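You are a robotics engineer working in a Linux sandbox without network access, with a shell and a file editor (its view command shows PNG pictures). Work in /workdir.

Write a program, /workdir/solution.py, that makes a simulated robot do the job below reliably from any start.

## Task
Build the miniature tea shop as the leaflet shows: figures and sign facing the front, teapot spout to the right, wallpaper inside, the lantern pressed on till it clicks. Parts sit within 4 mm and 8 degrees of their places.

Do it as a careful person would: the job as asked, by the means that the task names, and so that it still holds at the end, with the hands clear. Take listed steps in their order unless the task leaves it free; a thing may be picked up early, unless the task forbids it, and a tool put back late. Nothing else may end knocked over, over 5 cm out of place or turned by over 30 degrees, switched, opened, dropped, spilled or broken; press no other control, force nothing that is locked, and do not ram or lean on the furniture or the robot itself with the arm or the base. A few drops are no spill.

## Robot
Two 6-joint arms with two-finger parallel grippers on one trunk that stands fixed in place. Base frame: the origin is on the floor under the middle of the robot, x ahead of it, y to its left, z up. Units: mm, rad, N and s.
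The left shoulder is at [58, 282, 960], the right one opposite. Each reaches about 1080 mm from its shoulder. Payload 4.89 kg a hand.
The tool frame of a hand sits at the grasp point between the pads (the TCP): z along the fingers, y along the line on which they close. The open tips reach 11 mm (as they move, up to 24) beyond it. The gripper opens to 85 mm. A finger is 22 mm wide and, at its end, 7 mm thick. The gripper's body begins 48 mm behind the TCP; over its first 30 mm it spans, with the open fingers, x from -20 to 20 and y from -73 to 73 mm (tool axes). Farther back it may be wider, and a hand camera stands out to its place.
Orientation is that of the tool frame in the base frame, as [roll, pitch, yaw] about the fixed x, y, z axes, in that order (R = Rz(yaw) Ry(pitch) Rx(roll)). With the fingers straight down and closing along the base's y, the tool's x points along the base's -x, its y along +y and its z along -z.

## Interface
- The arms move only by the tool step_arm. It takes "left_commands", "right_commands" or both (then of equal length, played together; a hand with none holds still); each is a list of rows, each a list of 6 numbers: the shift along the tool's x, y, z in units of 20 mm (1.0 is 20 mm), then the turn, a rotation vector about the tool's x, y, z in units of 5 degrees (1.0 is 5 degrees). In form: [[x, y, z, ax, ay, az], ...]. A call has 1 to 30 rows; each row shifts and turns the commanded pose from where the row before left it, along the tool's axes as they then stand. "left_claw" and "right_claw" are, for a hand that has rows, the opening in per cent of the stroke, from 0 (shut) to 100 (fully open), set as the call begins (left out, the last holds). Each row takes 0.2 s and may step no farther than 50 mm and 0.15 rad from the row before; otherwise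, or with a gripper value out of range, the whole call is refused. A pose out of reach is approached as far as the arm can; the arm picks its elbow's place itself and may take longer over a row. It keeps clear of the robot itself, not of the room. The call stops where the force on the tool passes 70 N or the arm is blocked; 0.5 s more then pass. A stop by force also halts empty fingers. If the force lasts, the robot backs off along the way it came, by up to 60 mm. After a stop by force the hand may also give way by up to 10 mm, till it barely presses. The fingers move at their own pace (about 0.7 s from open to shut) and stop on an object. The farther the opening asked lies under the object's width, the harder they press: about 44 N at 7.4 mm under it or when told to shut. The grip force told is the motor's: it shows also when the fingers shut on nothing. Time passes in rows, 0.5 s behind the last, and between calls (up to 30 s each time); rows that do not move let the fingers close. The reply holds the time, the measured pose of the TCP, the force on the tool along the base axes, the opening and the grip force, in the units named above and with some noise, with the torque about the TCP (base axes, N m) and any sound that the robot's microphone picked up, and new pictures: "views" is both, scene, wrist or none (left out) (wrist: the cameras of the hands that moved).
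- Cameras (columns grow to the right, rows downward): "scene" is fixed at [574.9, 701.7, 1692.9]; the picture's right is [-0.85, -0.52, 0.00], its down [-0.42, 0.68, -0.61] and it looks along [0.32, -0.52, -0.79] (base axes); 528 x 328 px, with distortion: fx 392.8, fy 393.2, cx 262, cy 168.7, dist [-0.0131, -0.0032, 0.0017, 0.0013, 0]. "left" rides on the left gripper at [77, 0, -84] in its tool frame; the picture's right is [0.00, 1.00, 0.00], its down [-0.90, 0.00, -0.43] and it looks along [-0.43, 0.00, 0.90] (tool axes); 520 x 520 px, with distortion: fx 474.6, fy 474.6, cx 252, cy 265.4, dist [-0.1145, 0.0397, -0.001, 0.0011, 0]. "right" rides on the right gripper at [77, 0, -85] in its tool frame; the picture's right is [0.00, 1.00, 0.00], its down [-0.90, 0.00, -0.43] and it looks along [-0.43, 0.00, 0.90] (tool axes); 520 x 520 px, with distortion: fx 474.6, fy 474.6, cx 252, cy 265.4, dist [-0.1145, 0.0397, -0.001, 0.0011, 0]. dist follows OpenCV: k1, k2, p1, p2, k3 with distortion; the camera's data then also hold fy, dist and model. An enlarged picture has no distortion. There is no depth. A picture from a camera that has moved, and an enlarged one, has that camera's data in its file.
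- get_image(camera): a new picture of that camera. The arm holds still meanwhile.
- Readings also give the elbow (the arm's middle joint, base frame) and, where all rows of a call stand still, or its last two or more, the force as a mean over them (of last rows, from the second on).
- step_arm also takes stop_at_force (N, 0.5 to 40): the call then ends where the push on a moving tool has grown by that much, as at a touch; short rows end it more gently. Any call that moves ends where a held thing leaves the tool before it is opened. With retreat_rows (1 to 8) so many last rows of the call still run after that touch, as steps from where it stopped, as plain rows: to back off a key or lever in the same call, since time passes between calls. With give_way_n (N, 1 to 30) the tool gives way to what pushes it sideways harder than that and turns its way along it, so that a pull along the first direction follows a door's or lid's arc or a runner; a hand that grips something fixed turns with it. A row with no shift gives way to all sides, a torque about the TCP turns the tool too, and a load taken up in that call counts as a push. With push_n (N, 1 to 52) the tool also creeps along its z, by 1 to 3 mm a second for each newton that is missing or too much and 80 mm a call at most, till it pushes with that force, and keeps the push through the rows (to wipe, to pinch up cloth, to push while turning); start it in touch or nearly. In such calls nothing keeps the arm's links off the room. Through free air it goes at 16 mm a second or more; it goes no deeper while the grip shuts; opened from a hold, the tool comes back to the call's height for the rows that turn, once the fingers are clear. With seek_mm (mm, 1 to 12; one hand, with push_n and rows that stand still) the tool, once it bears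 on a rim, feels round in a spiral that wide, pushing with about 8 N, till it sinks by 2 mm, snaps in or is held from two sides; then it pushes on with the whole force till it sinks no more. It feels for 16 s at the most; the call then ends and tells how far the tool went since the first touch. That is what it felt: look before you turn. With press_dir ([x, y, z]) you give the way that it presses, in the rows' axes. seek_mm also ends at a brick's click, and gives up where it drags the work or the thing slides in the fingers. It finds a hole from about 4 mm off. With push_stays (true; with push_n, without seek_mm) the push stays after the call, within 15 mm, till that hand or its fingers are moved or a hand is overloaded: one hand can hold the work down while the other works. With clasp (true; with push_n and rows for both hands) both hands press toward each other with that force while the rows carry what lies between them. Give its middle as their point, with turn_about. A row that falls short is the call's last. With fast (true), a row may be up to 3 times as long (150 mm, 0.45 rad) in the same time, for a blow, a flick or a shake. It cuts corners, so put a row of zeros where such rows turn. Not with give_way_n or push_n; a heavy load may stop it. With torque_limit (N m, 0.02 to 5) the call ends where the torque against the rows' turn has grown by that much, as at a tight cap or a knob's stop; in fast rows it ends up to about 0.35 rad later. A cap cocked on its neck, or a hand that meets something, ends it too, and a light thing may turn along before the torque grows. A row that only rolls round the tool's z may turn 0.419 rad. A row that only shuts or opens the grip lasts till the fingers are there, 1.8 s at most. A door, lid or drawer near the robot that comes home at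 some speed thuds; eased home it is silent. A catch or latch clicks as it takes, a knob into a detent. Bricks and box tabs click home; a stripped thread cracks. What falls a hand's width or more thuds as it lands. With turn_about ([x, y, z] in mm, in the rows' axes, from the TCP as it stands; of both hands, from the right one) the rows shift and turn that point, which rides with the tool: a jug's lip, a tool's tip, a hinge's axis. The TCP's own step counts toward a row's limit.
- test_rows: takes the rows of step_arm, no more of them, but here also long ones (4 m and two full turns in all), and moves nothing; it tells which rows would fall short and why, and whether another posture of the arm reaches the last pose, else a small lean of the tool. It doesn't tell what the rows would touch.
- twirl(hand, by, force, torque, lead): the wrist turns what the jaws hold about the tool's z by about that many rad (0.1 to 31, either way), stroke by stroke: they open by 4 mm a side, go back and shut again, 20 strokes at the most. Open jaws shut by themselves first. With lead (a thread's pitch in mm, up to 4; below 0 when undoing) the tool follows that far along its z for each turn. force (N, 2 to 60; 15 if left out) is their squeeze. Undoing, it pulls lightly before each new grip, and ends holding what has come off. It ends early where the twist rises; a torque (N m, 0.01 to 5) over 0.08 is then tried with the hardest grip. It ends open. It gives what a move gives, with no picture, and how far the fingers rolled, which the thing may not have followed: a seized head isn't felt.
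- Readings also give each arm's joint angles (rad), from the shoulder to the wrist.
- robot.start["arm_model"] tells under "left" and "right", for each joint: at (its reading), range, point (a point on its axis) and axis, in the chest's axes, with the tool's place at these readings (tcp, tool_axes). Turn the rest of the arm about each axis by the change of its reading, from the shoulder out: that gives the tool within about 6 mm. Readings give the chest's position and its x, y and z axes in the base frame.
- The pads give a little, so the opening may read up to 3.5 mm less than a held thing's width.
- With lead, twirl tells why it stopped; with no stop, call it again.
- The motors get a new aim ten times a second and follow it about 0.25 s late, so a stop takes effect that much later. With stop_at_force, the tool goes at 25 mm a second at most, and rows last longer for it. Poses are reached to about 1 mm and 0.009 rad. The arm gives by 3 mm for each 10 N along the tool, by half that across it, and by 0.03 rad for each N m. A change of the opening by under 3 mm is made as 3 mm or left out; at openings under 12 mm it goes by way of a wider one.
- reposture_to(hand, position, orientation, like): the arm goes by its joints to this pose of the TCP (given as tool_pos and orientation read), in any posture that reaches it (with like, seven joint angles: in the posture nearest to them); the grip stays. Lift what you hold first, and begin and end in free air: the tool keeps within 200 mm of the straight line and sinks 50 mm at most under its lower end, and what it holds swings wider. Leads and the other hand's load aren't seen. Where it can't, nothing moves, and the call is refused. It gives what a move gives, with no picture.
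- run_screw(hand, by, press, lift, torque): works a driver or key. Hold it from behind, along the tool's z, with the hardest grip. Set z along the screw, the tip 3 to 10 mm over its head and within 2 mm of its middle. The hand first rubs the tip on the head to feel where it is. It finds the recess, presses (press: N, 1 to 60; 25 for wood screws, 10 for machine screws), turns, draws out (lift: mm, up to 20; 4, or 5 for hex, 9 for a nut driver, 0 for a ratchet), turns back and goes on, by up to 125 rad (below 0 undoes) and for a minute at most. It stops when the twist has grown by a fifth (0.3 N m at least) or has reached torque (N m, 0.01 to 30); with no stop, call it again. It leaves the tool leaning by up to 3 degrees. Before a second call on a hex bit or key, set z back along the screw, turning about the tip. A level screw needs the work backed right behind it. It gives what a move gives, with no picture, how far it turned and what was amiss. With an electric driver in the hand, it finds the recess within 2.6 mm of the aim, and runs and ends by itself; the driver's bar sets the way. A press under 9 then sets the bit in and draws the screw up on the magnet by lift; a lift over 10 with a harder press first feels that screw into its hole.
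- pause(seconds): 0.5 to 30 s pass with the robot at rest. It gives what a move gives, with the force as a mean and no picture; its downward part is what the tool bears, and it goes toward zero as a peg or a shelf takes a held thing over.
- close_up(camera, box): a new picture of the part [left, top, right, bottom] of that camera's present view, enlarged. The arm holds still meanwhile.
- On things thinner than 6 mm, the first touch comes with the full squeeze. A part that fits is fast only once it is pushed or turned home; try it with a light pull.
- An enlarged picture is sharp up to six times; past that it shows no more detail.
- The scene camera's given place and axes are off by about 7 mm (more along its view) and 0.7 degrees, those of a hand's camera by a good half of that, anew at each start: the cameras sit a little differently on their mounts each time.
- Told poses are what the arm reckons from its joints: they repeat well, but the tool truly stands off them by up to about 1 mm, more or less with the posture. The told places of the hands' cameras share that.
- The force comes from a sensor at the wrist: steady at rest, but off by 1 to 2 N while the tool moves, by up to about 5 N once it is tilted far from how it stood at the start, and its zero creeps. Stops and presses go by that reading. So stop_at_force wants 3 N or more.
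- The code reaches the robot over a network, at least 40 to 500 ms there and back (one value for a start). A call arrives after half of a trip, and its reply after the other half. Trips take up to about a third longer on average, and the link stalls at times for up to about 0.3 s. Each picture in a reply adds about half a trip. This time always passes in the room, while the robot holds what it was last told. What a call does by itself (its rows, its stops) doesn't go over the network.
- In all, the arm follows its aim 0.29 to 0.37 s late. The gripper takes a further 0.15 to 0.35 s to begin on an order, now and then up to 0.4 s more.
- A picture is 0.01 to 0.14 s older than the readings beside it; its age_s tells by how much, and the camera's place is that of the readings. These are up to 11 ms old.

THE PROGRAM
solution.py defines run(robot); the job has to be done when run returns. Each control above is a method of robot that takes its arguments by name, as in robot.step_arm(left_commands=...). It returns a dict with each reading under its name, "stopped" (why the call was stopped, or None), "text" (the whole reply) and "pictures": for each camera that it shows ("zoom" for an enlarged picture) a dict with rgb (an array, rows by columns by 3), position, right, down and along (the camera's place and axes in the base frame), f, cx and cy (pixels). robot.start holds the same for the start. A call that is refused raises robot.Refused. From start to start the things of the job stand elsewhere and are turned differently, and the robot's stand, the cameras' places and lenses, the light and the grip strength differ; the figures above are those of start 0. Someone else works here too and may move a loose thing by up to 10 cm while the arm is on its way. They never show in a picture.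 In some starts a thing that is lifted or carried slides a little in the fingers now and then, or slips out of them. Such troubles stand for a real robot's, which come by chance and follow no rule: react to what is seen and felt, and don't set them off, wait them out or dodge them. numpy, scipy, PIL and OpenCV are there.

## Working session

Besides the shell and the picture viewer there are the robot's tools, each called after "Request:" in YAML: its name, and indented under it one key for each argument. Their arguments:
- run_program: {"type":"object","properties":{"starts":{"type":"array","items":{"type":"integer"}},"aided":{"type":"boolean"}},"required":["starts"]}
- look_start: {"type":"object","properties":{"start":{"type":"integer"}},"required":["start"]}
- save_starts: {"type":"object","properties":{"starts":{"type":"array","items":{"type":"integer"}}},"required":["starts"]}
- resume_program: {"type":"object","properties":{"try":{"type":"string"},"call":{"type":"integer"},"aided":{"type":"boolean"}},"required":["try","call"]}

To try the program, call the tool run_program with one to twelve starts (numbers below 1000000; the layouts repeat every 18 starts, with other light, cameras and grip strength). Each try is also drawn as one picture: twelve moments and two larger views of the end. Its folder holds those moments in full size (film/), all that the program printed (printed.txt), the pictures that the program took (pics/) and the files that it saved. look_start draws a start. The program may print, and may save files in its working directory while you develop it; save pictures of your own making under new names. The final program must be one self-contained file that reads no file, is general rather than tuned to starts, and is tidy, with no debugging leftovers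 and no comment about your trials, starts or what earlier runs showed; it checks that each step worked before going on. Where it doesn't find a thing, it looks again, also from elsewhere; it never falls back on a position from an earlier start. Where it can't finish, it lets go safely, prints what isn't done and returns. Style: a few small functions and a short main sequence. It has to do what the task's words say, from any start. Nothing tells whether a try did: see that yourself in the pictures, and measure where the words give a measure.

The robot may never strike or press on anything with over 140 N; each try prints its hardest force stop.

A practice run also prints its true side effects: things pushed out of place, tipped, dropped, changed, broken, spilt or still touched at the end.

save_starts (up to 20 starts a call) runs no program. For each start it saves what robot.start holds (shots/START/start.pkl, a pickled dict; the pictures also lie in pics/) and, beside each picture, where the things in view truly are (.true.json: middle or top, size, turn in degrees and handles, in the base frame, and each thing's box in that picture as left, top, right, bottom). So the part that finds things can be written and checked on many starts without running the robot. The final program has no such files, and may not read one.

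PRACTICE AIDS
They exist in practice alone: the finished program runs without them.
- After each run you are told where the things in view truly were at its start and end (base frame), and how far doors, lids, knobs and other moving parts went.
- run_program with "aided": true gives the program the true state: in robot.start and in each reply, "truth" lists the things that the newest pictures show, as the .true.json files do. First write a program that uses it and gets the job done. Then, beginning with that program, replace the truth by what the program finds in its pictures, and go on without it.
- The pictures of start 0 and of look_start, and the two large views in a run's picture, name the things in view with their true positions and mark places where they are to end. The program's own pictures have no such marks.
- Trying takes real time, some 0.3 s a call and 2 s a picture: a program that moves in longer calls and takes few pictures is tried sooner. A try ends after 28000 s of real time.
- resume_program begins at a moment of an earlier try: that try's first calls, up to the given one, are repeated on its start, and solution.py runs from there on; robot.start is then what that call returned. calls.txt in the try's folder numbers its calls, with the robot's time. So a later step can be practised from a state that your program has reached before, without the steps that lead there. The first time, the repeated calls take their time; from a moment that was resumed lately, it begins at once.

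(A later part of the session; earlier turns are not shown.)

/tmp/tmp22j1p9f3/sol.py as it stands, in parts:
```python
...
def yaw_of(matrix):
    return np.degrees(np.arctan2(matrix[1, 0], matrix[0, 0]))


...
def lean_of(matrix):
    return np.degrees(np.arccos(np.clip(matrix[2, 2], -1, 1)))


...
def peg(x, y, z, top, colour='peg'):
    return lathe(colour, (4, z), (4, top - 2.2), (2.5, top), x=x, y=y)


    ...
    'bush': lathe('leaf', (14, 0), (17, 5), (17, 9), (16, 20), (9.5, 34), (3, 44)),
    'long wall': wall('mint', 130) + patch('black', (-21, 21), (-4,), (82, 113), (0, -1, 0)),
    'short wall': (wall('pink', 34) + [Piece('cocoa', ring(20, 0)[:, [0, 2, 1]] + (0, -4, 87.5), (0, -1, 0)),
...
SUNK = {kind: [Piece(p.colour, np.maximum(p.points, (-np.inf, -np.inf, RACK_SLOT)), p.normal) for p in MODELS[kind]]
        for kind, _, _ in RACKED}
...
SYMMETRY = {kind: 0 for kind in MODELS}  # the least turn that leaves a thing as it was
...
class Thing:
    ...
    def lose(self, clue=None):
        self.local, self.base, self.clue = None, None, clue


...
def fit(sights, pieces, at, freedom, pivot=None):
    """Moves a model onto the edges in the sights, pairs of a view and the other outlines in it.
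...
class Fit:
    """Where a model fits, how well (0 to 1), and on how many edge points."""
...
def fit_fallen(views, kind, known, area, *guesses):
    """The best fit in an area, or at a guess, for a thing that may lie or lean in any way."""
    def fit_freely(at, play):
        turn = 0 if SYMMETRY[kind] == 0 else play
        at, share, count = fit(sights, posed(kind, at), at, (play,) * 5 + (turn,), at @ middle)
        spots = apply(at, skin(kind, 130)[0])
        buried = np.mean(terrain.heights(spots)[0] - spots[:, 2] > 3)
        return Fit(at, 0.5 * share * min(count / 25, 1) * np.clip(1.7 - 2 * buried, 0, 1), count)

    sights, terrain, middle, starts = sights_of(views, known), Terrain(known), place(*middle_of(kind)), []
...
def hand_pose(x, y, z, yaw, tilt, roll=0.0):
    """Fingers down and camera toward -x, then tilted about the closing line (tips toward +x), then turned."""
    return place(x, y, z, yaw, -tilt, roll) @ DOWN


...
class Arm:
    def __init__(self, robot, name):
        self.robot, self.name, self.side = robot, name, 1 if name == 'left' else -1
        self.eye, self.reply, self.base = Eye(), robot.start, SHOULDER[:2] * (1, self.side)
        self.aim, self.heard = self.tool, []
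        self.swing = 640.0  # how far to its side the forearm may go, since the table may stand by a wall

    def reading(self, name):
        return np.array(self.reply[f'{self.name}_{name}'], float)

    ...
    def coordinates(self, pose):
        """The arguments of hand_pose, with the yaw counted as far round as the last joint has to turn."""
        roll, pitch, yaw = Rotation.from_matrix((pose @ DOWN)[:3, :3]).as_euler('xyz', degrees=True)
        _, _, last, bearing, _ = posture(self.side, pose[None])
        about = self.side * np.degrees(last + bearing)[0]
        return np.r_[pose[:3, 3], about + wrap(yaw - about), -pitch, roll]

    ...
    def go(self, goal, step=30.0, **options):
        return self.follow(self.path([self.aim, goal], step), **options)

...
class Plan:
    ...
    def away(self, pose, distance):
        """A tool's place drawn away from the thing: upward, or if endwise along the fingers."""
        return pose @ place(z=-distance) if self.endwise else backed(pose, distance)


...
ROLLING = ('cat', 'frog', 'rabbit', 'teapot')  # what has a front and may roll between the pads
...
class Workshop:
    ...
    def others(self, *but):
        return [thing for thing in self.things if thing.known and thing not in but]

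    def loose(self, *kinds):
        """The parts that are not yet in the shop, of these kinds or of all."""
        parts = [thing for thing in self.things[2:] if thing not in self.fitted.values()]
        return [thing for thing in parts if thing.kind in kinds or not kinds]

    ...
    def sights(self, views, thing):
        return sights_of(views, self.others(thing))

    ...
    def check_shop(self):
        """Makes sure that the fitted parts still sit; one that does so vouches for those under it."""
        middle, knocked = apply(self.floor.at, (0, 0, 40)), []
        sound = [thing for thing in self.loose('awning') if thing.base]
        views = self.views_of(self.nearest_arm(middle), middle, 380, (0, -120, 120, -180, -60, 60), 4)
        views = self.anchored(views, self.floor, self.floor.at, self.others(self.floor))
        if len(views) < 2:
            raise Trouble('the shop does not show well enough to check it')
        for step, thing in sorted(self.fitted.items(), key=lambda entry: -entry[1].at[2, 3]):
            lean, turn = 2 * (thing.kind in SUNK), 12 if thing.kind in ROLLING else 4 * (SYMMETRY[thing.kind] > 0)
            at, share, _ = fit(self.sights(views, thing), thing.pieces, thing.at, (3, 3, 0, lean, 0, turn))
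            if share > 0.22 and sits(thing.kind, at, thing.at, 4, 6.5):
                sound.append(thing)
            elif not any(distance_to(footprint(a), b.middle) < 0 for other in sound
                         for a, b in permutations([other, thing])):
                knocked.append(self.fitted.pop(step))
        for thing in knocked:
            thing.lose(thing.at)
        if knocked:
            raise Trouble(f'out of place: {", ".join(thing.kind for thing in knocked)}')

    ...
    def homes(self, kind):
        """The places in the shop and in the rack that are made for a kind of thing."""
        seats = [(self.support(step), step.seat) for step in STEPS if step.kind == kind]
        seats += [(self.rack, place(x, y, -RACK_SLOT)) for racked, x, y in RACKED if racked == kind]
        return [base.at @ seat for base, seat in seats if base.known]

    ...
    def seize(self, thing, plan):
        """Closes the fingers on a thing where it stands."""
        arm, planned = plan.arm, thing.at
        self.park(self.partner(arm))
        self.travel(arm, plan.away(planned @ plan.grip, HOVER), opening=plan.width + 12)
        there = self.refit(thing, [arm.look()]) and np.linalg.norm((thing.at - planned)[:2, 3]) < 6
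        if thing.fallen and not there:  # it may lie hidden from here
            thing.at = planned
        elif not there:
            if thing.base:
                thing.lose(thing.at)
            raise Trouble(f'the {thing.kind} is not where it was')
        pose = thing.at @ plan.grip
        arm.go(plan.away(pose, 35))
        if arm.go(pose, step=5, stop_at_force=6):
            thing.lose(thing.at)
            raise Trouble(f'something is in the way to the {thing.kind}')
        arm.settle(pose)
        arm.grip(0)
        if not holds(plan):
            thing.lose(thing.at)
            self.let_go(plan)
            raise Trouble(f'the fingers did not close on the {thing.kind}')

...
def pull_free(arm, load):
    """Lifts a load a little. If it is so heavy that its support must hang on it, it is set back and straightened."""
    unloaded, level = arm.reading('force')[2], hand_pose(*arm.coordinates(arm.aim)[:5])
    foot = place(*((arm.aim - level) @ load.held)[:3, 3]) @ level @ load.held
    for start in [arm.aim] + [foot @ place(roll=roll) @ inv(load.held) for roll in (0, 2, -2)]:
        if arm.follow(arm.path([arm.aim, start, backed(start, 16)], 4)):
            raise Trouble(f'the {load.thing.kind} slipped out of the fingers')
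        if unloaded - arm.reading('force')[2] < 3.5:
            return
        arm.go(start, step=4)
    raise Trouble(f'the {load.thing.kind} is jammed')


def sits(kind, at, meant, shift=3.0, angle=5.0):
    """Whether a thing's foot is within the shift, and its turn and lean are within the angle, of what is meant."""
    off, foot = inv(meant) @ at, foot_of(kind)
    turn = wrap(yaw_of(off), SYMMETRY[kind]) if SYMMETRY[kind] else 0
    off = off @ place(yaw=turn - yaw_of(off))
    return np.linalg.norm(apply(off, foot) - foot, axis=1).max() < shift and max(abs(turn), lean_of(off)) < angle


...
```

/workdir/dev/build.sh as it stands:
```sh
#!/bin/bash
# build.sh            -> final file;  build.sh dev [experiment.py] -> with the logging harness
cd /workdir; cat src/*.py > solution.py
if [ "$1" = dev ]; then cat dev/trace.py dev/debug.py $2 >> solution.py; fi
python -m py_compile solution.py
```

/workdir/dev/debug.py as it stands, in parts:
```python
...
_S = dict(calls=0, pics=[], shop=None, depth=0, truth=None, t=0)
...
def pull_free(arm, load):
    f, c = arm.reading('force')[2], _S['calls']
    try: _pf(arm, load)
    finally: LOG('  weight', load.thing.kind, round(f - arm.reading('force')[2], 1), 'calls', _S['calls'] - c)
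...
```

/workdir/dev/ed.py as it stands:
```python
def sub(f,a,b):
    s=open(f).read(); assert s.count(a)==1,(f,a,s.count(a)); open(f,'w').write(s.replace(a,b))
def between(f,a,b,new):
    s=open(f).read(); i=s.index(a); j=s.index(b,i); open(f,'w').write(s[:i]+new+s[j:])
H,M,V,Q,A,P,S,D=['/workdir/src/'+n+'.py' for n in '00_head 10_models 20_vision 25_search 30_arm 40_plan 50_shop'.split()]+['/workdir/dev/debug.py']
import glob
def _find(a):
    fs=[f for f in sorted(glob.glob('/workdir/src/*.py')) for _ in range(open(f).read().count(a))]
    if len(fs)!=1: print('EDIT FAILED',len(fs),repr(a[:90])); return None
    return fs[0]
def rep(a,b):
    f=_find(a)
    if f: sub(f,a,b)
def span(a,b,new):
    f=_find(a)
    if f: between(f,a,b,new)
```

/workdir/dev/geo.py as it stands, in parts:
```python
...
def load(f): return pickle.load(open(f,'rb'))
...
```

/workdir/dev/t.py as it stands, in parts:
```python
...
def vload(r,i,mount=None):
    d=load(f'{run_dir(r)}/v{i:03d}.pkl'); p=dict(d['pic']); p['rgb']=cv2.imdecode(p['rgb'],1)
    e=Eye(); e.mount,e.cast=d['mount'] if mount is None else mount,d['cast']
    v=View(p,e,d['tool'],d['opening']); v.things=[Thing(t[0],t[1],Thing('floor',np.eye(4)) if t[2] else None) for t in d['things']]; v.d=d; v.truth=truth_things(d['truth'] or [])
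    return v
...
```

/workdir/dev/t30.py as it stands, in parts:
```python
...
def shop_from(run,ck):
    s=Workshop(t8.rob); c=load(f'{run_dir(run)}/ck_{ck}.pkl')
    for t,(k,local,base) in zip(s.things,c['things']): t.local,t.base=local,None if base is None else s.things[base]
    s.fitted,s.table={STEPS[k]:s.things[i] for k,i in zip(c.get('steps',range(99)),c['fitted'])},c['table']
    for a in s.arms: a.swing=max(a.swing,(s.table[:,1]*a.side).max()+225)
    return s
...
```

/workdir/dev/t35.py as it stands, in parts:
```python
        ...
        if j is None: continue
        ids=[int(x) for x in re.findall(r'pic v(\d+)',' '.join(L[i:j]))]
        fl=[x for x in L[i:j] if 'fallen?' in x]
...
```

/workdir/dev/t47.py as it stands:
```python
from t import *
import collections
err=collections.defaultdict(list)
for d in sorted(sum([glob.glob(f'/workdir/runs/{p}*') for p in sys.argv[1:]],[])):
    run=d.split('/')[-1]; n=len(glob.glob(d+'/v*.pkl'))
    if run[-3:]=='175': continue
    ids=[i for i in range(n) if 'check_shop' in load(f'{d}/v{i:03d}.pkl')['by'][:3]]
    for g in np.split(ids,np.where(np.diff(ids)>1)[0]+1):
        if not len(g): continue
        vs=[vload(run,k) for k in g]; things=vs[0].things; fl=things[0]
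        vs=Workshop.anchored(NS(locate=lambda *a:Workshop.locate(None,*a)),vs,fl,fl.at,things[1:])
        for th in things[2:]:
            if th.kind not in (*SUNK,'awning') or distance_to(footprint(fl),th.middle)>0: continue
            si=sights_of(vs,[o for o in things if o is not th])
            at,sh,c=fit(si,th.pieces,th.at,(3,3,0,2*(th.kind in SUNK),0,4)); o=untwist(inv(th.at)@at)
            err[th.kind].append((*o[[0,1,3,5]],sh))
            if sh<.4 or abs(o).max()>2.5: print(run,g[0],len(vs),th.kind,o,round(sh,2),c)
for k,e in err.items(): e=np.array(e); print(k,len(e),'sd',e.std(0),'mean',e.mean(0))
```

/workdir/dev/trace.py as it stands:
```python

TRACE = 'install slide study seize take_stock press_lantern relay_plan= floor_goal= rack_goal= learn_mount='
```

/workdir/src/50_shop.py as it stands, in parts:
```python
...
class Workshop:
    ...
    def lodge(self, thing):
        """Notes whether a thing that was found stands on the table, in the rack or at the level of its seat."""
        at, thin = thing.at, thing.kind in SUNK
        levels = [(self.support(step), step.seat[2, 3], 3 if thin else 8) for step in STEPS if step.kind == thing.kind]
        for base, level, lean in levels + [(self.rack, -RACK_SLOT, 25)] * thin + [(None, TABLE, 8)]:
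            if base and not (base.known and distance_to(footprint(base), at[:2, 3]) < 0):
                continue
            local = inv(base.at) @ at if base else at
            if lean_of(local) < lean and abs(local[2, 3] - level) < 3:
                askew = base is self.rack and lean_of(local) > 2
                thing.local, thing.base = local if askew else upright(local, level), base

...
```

View /workdir/tmp/a.png

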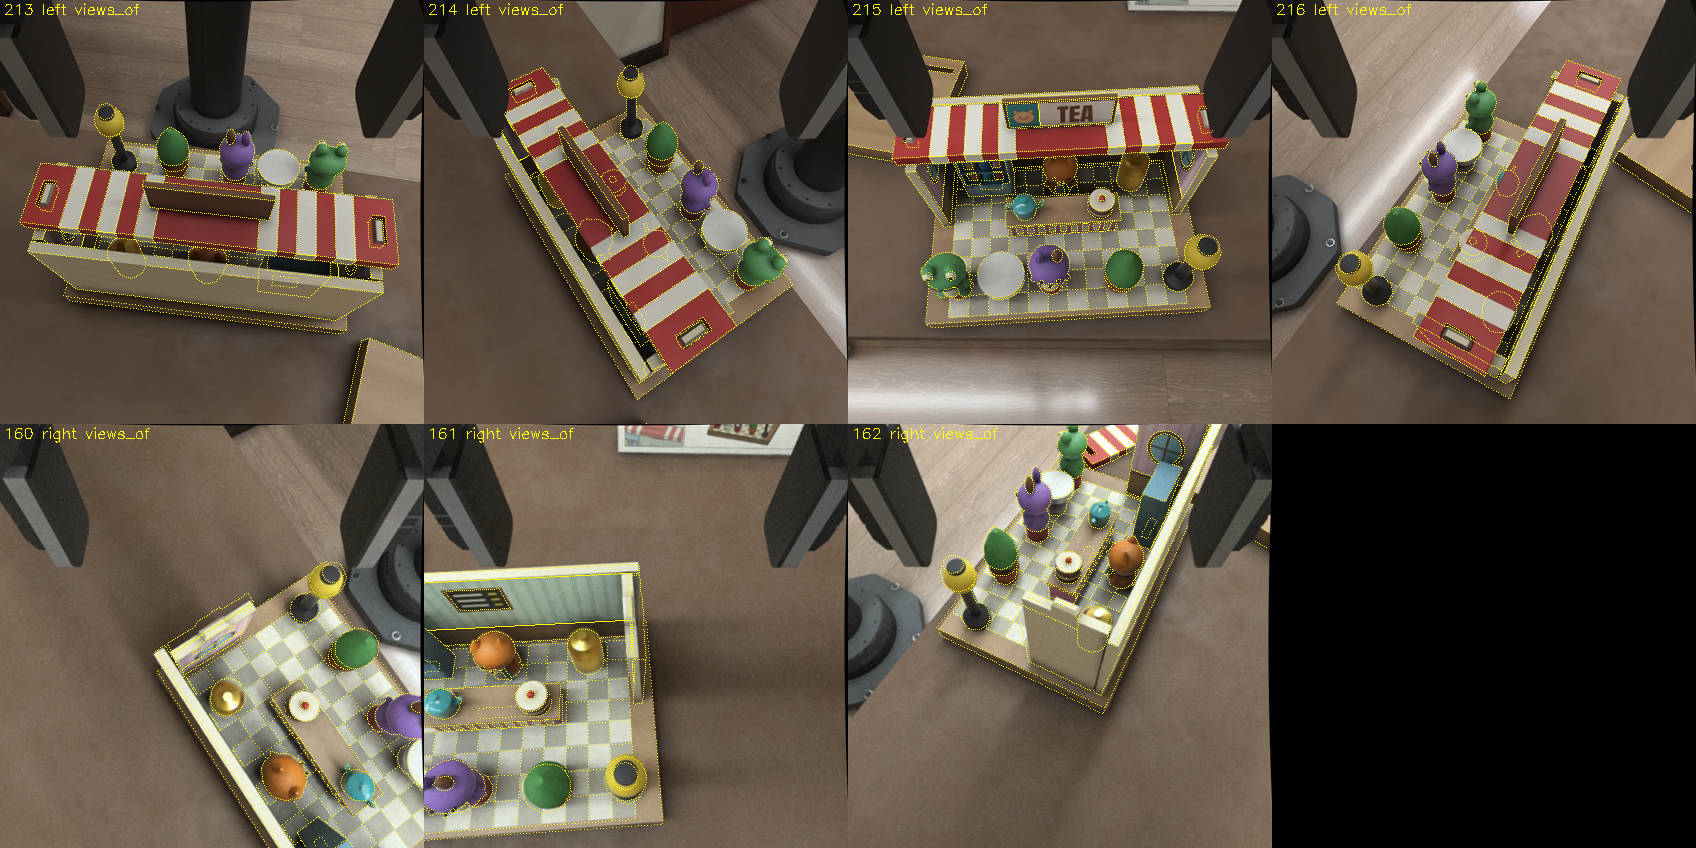

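```bash
cd /workdir/dev; cat > /tmp/e.py <<'E'
from ed import *
rep('''            lean, turn = 2 * (thing.kind in SUNK), 12 if thing.kind in ROLLING else 4 * (SYMMETRY[thing.kind] > 0)
            at, share, _ = fit(self.sights(views, thing), thing.pieces, thing.at, (3, 3, 0, lean, 0, turn))
''','''            at, share, _ = fit(self.sights(views, thing), thing.pieces, thing.at, leeway(thing.kind))
''')
rep('''def sits(kind, at, meant,''','''def leeway(kind):
    """How a fitted part may have moved: the long wall leans in its slot, a figure turns on its peg."""
    if kind == 'long wall':
        return 3, 0, 0, 3, 0, 0
    return 3, 3, 0, 0, 0, 12 if kind in ROLLING else 4 * (SYMMETRY[kind] > 0)


def sits(kind, at, meant,''')
rep('''        arm.go(plan.away(pose, 35))
''','''        arm.go(plan.away(pose, 35))
        arm.tare = arm.reading('force')[2]
''')
rep('''        self.aim, self.heard = self.tool, []
''','''        self.aim, self.heard, self.tare = self.tool, [], 0.0
''')
rep('''    unloaded, level = arm.reading('force')[2], hand_pose(*arm.coordinates(arm.aim)[:5])
''','''    level = hand_pose(*arm.coordinates(arm.aim)[:5])
''')
rep("if unloaded - arm.reading('force')[2] < 3.5:","if arm.tare - arm.reading('force')[2] < 3.8:")
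rep('''        return Fit(at, 0.5 * share * min(count / 25, 1) * np.clip(1.7 - 2 * buried, 0, 1), count)
''','''        favour = 1.25 if lean_of(at) < 5 else 1  # a plain back looks the same upside down
        return Fit(at, 0.5 * share * min(count / 25, 1) * np.clip(1.7 - 2 * buried, 0, 1), count * favour)
''')
sub(D,"f, c = arm.reading('force')[2], _S['calls']","f, c = arm.tare, _S['calls']")
E
PYTHONPATH=. python /tmp/e.py; sed -i "s/(3,3,0,2\*(th.kind in SUNK),0,4)/leeway(th.kind)/" t47.py; python t47.py 035 031 > /tmp/a.txt & cat > q.py <<'E'
from t30 import *
import sol,re
L=open('/workdir/runs/035_start202/log.txt').read()
ids=[int(x) for x in re.findall(r'pic v(\d+)',L[L.index('hunt long wall'):])][:8]
ck=re.findall(r'checkpoint (h\d+)',L[L.index('hunt long wall'):])[0]
s=shop_from('035_start202',ck); th=s.loose('long wall')[0]; th.lose(); V=[vload('035_start202',i) for i in ids]
bo=sol.best_of
def spy(f):
    f=list(f)
    if len(f)>5: print([(round(lean_of(x.at)),round(x.merit,2),round(x.count)) for x in sorted(f,key=lambda x:-x.merit*x.count)[:6]])
    return bo(f)
sol.best_of=spy
for n in (4,8):
    r=fit_fallen(V[:n],'long wall',s.others(),np.add.outer([806,126],(-60,60)),*s.homes('long wall')); print(lean_of(r.at),r.at[:3,3],yaw_of(r.at))
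E
python q.py; wait; cat /tmp/a.txt; cat t35.py t36.py
```

```text
[(0, np.float64(0.34), 1304), (180, np.float64(0.35), 1026), (2, np.float64(0.18), 1349), (38, np.float64(0.13), 1023), (178, np.float64(0.15), 851), (37, np.float64(0.09), 702)]
4.550753621231328 [815.62 126.54 748.08] -86.27910465213404
[(0, np.float64(0.34), 2455), (180, np.float64(0.35), 1919), (2, np.float64(0.18), 2561), (38, np.float64(0.16), 2240), (178, np.float64(0.15), 1615), (30, np.float64(0.13), 1497)]
4.541686616289322 [815.58 126.56 747.99] -86.27739880173412
031_start180 290 4 short wall [-0.5  -0.35  0.    0.    0.    0.  ] 0.4 246
031_start184 237 4 long wall [ 0.26  0.    0.   -2.61  0.    0.  ] 0.81 2433
031_start188 253 4 short wall [-0.46 -0.15  0.   -0.    0.   -0.23] 0.4 241
035_start195 231 4 short wall [-0.22 -4.82  0.    0.    0.   -0.18] 0.56 585
035_start197 179 4 short wall [-0.47 -0.23  0.    0.    0.    0.21] 0.34 190
035_start202 177 4 short wall [-0.21 -4.91  0.    0.    0.    0.13] 0.53 604
awning 27 sd [0.24 0.39 0.   0.16 0.06] mean [ 0.03  0.08 -0.   -0.06  0.84]
long wall 39 sd [0.34 0.   0.78 0.   0.1 ] mean [ 0.05 -0.   -0.16 -0.    0.73]
short wall 64 sd [0.3  0.82 0.   0.28 0.11] mean [-0.03 -0.37 -0.   -0.08  0.57]
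sign 22 sd [0.39 0.27 0.   0.39 0.09] mean [ 0.25 -0.43  0.   -0.11  0.58]
# collect hunts of the 02x runs: (run, call, kind, view ids, pose found at the end) -> tmp/hunts.pkl
from t30 import *
import re
out=[]
for d in sorted(glob.glob('/workdir/runs/02[3-9]*'))+sorted(glob.glob('/workdir/runs/03*')):
    run=d.split('/')[-1]; L=open(d+'/log.txt').read().split('\n'); last=None
    for i,l in enumerate(L):
        m=re.search(r'\[(\d+)\|.*\] +hunt ([a-z ]+) \[(.*)\]',l)
        if not m: continue
        j=next((k for k in range(i,len(L)) if 'hunted' in L[k]),None)
        if j is None: continue
        ids=[int(x) for x in re.findall(r'pic v(\d+)',' '.join(L[i:j]))]
        fl=[x for x in L[i:j] if 'fallen?' in x]
        if not fl: continue
        ref=np.array(re.search(r'\[([^]|]*)\] up',fl[-1])[1].split(),float)
        if last is not None and np.abs(ref-last).max()<2: continue
        last=ref; out.append(dict(run=run,call=int(m[1]),kind=m[2],clue=np.array(m[3].split(),float),ids=ids,ref=ref,m=[re.search(r' m(\d\S+) n',x)[1] for x in fl]))
        print(len(out)-1,run,m[1],m[2],ids[0],len(ids),ref.round(),out[-1]['m'])
pickle.dump(out,open('/workdir/tmp/hunts.pkl','wb'))
# t36.py [show] i j ... : redo hunts offline (two stages); 'show' draws the close views with found (green) / missed (red) edge marks
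from t30 import *
H=load('/workdir/tmp/hunts.pkl')
def redo(h):
    vs=[vload(h['run'],k) for k in h['ids'][:8]]; known=vs[0].things
    f1=fit_fallen(vs[:4],h['kind'],known,np.add.outer(h['clue'][:2],(-160,160)))
    f2=fit_fallen(vs,h['kind'],known,np.add.outer(Thing(h['kind'],f1.at).middle[:2],(-60,60)),f1.at)
    return vs,known,f1,f2
def marks(v,known,pieces,at,s=2):
    im=cv2.resize(np.clip(v.rgb,0,255).astype(np.uint8)[...,::-1],None,fx=s,fy=s,interpolation=cv2.INTER_CUBIC)
    own=outlines(v,[p for p in pieces if not p.vague],at)
    if not own: return im
    P,px,n,st=edge_marks(v,own,scenery(v,known))
    if not len(P): return im
    o=edge_offsets(v,px,n,st,2)
    for p,k in zip(px,o): cv2.circle(im,tuple(int(round(x)) for x in (p+.5)*s-.5),1,(0,255,0) if abs(k)<1.2 else (0,0,255),-1)
    return im
if __name__=='__main__':
    show=sys.argv[1]=='show'; ims=[]
    for i in sys.argv[1+show:]:
        h=H[int(i)]; t0=time.time(); vs,known,f1,f2=redo(h); th=Thing(h['kind'],f2.at)
        print(i,h['kind'],f'{f1.merit:.2f} {f2.merit:.2f} n{f2.count}',h['m'][:2],(th.middle-h['ref']).round(1),'up',f2.at[2,:3].round(2),f'{time.time()-t0:.0f}s',flush=True)
        pickle.dump(f2.at,open(f'/workdir/tmp/hunt_{i}.pkl','wb'))
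        if show: ims+=[crop(v,marks(v,known,th.pieces,th.at),th.middle,np.linalg.norm(np.ptp(corners_of(h['kind']),axis=0))*.58,out=370) for v in vs[-4:]]
    if show: mont(ims,4)
```

```bash
cd /workdir/dev; cat > /tmp/e.py <<'E'
from ed import *
rep("step.seat[2, 3], 3 if thin else 8)","step.seat[2, 3], 5 if thin else 8)")
rep('''        favour = 1.25 if lean_of(at) < 5 else 1  # a plain back looks the same upside down
        return Fit(at, 0.5 * share * min(count / 25, 1) * np.clip(1.7 - 2 * buried, 0, 1), count * favour)
''','''        bonus = count // 4 if lean_of(at) < 3 else 0  # a plain back looks the same upside down
        return Fit(at, 0.5 * share * min(count / 25, 1) * np.clip(1.7 - 2 * buried, 0, 1), count + bonus)
''')
E
PYTHONPATH=. python /tmp/e.py; python q.py | grep -v float; python - <<'E'
import pickle; H=pickle.load(open('/workdir/tmp/hunts.pkl','rb')); print(len(H))
E
(python t36.py 0 4 8 12 16 20 24 28 > /tmp/a.txt 2>&1 &  python t36.py 2 6 10 14 18 22 26 30 > /tmp/b.txt 2>&1; wait; cat /tmp/a.txt /tmp/b.txt | cut -c1-120)
```

```text
4.550753621231328 [815.62 126.54 748.08] -86.27910465213404
4.541686616289322 [815.58 126.56 747.99] -86.27739880173412
51
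0 counter 0.37 0.37 n3053 ['0.35', '0.35'] [ 0.1 -0.  -0. ] up [-0.   -0.02  1.  ] 22s
4 counter 0.06 0.03 n338 ['0.08', '0.02'] [ 66.1 127.  -54.4] up [-0.03 -0.71  0.71] 21s
8 short wall 0.39 0.39 n2939 ['0.35', '0.36'] [-0.1 -0.  -0.1] up [ 0.01 -1.    0.02] 18s
12 sign 0.40 0.38 n1394 ['0.41', '0.40'] [-0.1  0.1  0.6] up [ 0.    1.   -0.01] 14s
16 counter 0.35 0.36 n3624 ['0.23', '0.19'] [ 0.7 -0.8  3. ] up [ 0.  -1.   0.1] 22s
20 short wall 0.30 0.30 n1499 ['0.28', '0.28'] [ 0.3 -0.1 -0.6] up [-0.05  0.97  0.22] 15s
24 sign 0.13 0.17 n434 ['0.09'] [-2.6 10.5  2.5] up [ 0.02  0.17 -0.98] 15s
28 counter 0.40 0.37 n3740 ['0.33', '0.28'] [ 0.2 -0.3  1.3] up [-0.    1.    0.09] 23s
2 counter 0.46 0.45 n2763 ['0.46', '0.45'] [-0.  -0.2 -0.1] up [-0.   -0.01  1.  ] 21s
6 short wall 0.36 0.36 n3355 ['0.35', '0.36'] [-0.1  0.1 -0.2] up [ 0.   -1.    0.01] 17s
10 sign 0.37 0.35 n1019 ['0.38', '0.36'] [-0.  -0.   0.1] up [-1.    0.01 -0.  ] 14s
14 sign 0.08 0.06 n215 ['0.04', '0.06'] [224.3 -60.3 -18.5] up [-0.12  0.61 -0.78] 11s
18 counter 0.30 0.29 n1376 ['0.31', '0.30'] [ 0.  -0.  -0.2] up [ 0.99 -0.    0.11] 19s
22 short wall 0.35 0.34 n1730 ['0.34', '0.34'] [-0.  0.  0.] up [-0.    0.07  1.  ] 17s
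26 sign 0.13 0.12 n382 ['0.08'] [ 47.9 115.8 127.4] up [-0.   -0.83 -0.56] 16s
30 short wall 0.37 0.34 n1616 ['0.37', '0.37'] [-0.   0.2 -0.2] up [ 0.09  0.99 -0.07] 13s
```

```bash
cd /workdir/dev; for s in 192 193 194 195 196 197 198 199 200 201 203; do python sum.py 035_start$s | grep -v "heard: snap\|take_stock\|end; real\|fallen?" | cut -c1-130; done | head -90
```

```text
== 035_start192
stool: [346|954] inspect floor [-0.1 -0.4 0.2 0 -0.1 -0 ] 0.89 SLID [ 0.4 -0.1 3.4 0 0.5 0 ] [0.6] true [ 0.7 -0.4 0.2 -0 0 ]
short wall: [602|1640] seek [0.2, -0.3, -0.8]~ left {'push_n': 10, 'seek_
== 035_start193
cat: [113|381] inspect floor [ 0.4 0.3 -0.2 0 -0 -0.1] 0.99 SLID [ 0 0.8 -1.6 -0.5 -0.1 0.5] [0.62] true [0.3 1.3 0.8 0.1 0 ]
dresser: [146|475] inspect floor [-0.8 -0.5 0.2 -0 -0 0 ] 1.00 SLID [-1.7 0.3 -8.2 0 1.5 -0.2] [0.53] true [-1.8 -0.1 4 -0 4 ]
dresser: [152|492] seek [2.3, 0.5, -9.1] it sank and bears again, or
dresser: [152|492] lowered dresser True [-0.1 4.1 -3.7 1.2 0.1 0 ]
counter: [181|586] inspect floor [-0.5 -0.3 -0.3 -0 -0 0.1] 0.95 SLID [-0.7 0.8 -0.9 -0 1.5 0.1] [0.69] true [ 0.5 0.6 0.8 -0.1 0 
counter: [187|614] seek [-0.6, 1.6, -1.3]~ right {'push_n': 10, 'seek
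table: [287|875] inspect floor [ 0.2 -0.1 0.1 0 -0.1 -0 ] 0.98 SLID [-2.1 -0.9 -1.2 -1.2 2.6 0 ] [0.71] true [-0.3 0.6 0.7 -0 0 ]
frog: [346|1011] !! TROUBLE the frog is jammed
frog: [381|1142] hunted frog(669.4,-114.7,740,-169.2) None
== 035_start194
urn: [79|287] stopped in row 30 (right hand): the held thing left the tool; cp is now the meas
urn: [83|293] !! TROUBLE the right hand was stopped on its way (stopped in row 30 (right hand): the held thing left the tool; the 
urn: [116|416] hunted urn(742.5,26.4,801.6,-83.8) None fallen
urn: [116|416] rescue left w30 c3 y96t30r0>y90t-60r0 (735,327,755,90) up [1 0 0]
urn: [118|450] MOVED urn(742.5,26.4,801.6,-83.8) [-0.4 -0.2 14.4 0 0 ]
urn: [153|549] hunted urn(727.4,290.3,754.3,174.1) None fallen
urn: [153|549] placed urn true-meant [-6 17 -1 0 90]
urn: [153|549] rescue left w30 c2.8 y-95t30r-1>y70t-60r0 (735,300,740,0) up [0 0 1]
urn: [156|576] MOVED urn(727.4,290.3,754.3,174.1) [-0.4 0.3 -0.2 0 90 ]
urn: [168|604] lowered urn True [-0.1 0.2 2.7 0.1 -0.2 0 ]
stool: [359|1098] MOVED stool(940.8,-366.2,740,0) [27.2 62.2 -0.5 -0 0 ]
stool: [359|1098] refit stool(940.8,-366.2,740,0) m0.00 d[0 0 0] FAILED
stool: [359|1098] !! TROUBLE the stool is not where it was
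stool: [376|1152] refit stool(940.8,-366.2,740,0) m0.00 d[0 0 0] FAILED
frog: [459|1362] way frog m0.67 [-0.6 0.2 5.6] 3
long wall: [693|1960] seek [-0.2, 0.9, -9.3] it sank and bears again, or
sign: [821|2304] refit sign(871.4,421.4,750,-82.6) m0.21 d[-0.4 -0.2 0 ]
== 035_start195
slide floor: [78|248] !! TROUBLE the awning is jammed
slide floor: [112|367] hunted awning(705.2,286,740,90.5) None
slide floor: [128|432] stopped in row 4 (left hand): the held thing left the tool; cp is now the measur
slide floor: [132|438] !! TROUBLE the awning slipped out of the fingers
slide floor: [166|558] hunted awning(708,286,740,91.9) None
slide floor: [189|639] lowered awning True [-0.1 -0.3 3.3 0 -0.1 -0.1]
urn: [238|780] seek [-0.8, -3.5, -0.1]~ left {'push_n': 10, 'seek_
urn: [242|784] refit urn(870.5,60.2,762,-124.2) m0.46 d[2.5 1.2 0 ]
table: [475|1328] refit table(722,170.6,762,-75) m0.26 d[-2.3 -0.3 -0 ]
long wall: [700|1840] seek [-0.4, -2.1, -9.5] it sank and bears again, or
short wall: [736|1944] seek [-0.1, -5.8, 0]~ left {'push_n': 10, 'seek_
short wall: [745|1966] way short wall m0.26 [-0.3 -4.8 0 ] 3
short wall: [756|1989] stopped in row 4 (left hand): the held thing left the tool; cp is now the measur
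short wall: [760|1995] !! TROUBLE the short wall slipped out of the fingers
short wall: [793|2108] hunted short wall(892.3,423.3,822.2,101.8) None fallen
short wall: [793|2108] rescue left w8 c0.4 y102t9r-0>y-78t-15r0 (934.9,514.4,784,102) up [-1 0 0] R
short wall: [808|2174] seek [-2.4, -2, -12.3] it sank and bears again, or
short wall: [829|2235] hunted short wall(933.8,512.8,784,-178) None fallen
short wall: [829|2235] rescue left w8 c3.2 y-77t30r-0>y102t-60r0 (946,463.7,750,-77.9) up [0 0 1] R
short wall: [850|2302] inspect rack [ 0.3 -2.4 -0 -0.1 0 0.2] 0.97 aside [-0.3 -0.4 -0.6 -0 0.3 -0.1] [0.93, 0.9] [0.71] true None
short wall: [877|2377] hunted short wall(943.3,463.8,750,-77.7) rack
short wall: [903|2463] inspect floor [-0.1 -0.9 0 0.1 -0.1 0.3] 0.89 aside [ 0.2 0 -8.6 -0 0.2 0 ] [0.7, 0.71] [0.77] true None
awning: [941|2561] seek [0, 0, 0.1]~ left {'push_n': 10, 'seek_
awning: [941|2561] lowered awning False [ 0 -0.1 5.1 -0.1 -0 0.5]
awning: [948|2578] inspect floor [-0 0.2 -0.2 0 0 0 ] 0.70 SLID [-0.3 0.3 -0.2 0.1 2.2 -0 ] aside [-0.2 0.3 -0.2 -0.1 2.4 -0.1] [0
sign: [986|2675] seek [-1.3, 2.1, -0.6]~ left {'push_n': 10, 'seek_
sign: [986|2675] lowered sign True [-1.4 -0.2 4.4 0 -0.1 -0.1]
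== 035_start196
urn: [71|261] MOVED urn(633.8,-46.3,740,0) [ 43.2 -38.7 0 0 0 ]
urn: [71|261] refit urn(633.8,-46.3,740,0) m0.00 d[0 0 0] FAILED
urn: [71|261] !! TROUBLE the urn is not where it was
urn: [88|313] refit urn(633.8,-46.3,740,0) m0.00 d[0 0 0] FAILED
cat: [127|420] inspect floor [ 0.1 0.9 0 -0 -0.1 0.1] 0.88 SLID [-0.1 -0.4 0.4 -0.3 0 4.3] [0.88] true [-0 0.6 -0.7 2.2 0 ]
frog: [382|1029] inspect floor [ 0 0.3 -0.3 0.1 -0 0 ] 0.98 SLID [ 0 0.4 -0.1 -0.1 -0.1 -5.5] [0.59] true [ 0 -1 0.1 -4.4 0 ]
frog: [398|1068] placed frog true-meant [-0.8 -0.2 -0.3 -4.7 0 ]
lamp post: [467|1253] seek [-1.9, -2.4, -2.7]~ right {'push_n': 10, 'seek
lamp post: [467|1253] lowered lamp post True [-0.4 3.1 -2.6 -0.3 0.3 1 ]
lantern: [510|1339] inspect floor [ 0.2 -0.4 0.2 0.1 -0 -0.1] 0.81 SLID [-0.1 -0.7 1.7 -1 1.2 0 ] [0.46] true None
long wall: [590|1562] seek [-0.3, -2.5, -14.4] it sank and bears again, or
sign: [732|1927] inspect awning [-0 0.1 -0.5 -0 0 0 ] 0.99 aside [ 0.3 0.2 -5.2 0 0.3 0.2] [0.75, 0.73] [0.62] true None
== 035_start197
slide floor: [77|267] !! TROUBLE the fingers did not close on the floor
long wall: [553|1546] inspect floor [ 0.6 -0.1 0.1 0 0 0.2] 0.84 aside [-0.7 -2.1 0.2 -0.3 0.1 -0.1] [0.75, 0.79] [0.76] true [ 0.
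long wall: [559|1562] seek [0, -1.4, -10.2] it sank and bears again, or
short wall: [634|1765] way short wall m0.44 [-0.3 -0.4 -0.1] 2
slide rack: [652|1818] refit sign(864.9,400.3,750,-111.5) m0.24 d[-3.1 1.5 -0.4]
== 035_start198
slide floor: [52|204] MOVED floor(907.7,103.9,762,-88) [ 64.3 -33.9 -0.5 0 0 ]
slide floor: [105|326] refit floor(907.7,103.9,762,-88) m0.02 d[ 0 -0 0] FAILED
slide floor: [105|326] !! TROUBLE the floor is not where it was
slide floor: [122|379] way floor m0.81 [36.2 63.7 0.1] 6
dresser: [221|666] seek [2.2, 0.4, -9.1] it sank and bears again, or
counter: [251|763] {'stop_at_force': 7} heard: thud | stopped in row 6 (right ha
counter: [255|769] !! TROUBLE the right hand was stopped on its way (stopped in row 6 (right hand): the held thing left the tool; 
counter: [258|782] MOVED stool(690,-92.3,740,30) [10 31.3 -0.5 0 0 ]
counter: [258|782] MOVED frog(722.3,-166.6,740,20.4) [12.2 4.4 -0.3 7.6 0 ]
counter: [271|820] refit stool(690,-92.3,740,30) m0.00 d[ 0 0 -0] FAILED
counter: [271|820] refit frog(722.3,-166.6,740,20.4) m0.07 d[ 0 0 -0] FAILED
```

```bash
cd /workdir/dev; for r in 035_start197 031_start184; do grep -A4 " seize floor" ../runs/$r/log.txt | grep -v "pic v" | cut -c1-170; done; grep -h -A5 " seize floor" ../runs/03[15]*/log.txt | grep -o "F \[.*open [0-9.]*" | awk '{print $4,$NF}' | tr '\n' ';'
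```

```text
[65|236]  seize floor(826.9,21.1,762.0,-12.1) Plan(0.0 left w8 yaw0 tilt0 x-0 ->(756.9,66.1,762.0,1.9))
[68|251]     refit floor(827.4,20.8,762.0,-12.4) m0.59 d[ 0.5 -0.2 -0.3]
[74|262]     ~ left {'left_claw': 0.0} pos [829.0, 26.5, 788.2] F [0.0, 0.5, 0.2] T [-0.08, -0.01, 0.0] open 0.0 
[77|267]   !! TROUBLE the fingers did not close on the floor
[96|280]  seize floor(891.0,59.0,762.0,-87.0) Plan(0.2 left w8 yaw180 tilt-12 x-2 ->(721.0,119.0,762.0,-87.0))
[99|294]     refit floor(889.6,58.4,762.0,-87.0) m0.84 d[ 0.5 -1.4 -0. ]
[105|302]     ~ left {'left_claw': 0.0} pos [895.7, 60.8, 789.8] F [-0.8, -0.2, 0.0] T [0.03, -0.09, 0.0] open 0.0 
[108|307]   !! TROUBLE the fingers did not close on the floor
--
[125|357]  seize floor(816.4,108.4,762.0,-86.8) Plan(0.0 left w8 yaw0 tilt0 x-0 ->(716.4,93.4,762.0,-86.8))
[127|379]     refit floor(816.8,108.4,762.0,-86.8) m0.80 d[-0.   0.4 -0. ]
[133|388]     ~ left {'left_claw': 0.0} pos [822.7, 108.5, 788.6] F [-0.8, 0.4, -0.2] T [-0.05, -0.02, 0.03] open 8.0 
[137|399]  study floor(716.6,93.9,762.0,-86.8)
0.8] 7.9;1.0] 8.0;0.4] 8.0;0.6] 7.9;0.3] 8.1;-0.1] 8.1;0.0] 0.0;-0.2] 8.0;-0.1] 8.1;0.3] 8.0;0.0] 7.9;0.1] 8.1;0.5] 8.1;0.0] 8.1;1.3] 8.1;0.2] 0.0;0.3] 40.0;0.3] 8.0;0.7] 7.9;-0.2] 8.0;1.3] 8.1;0.7] 40.0;
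```

```bash
cd /workdir
bash dev/build.sh dev; awk 'length>120' src/*.py
```

```text
(no output)
```

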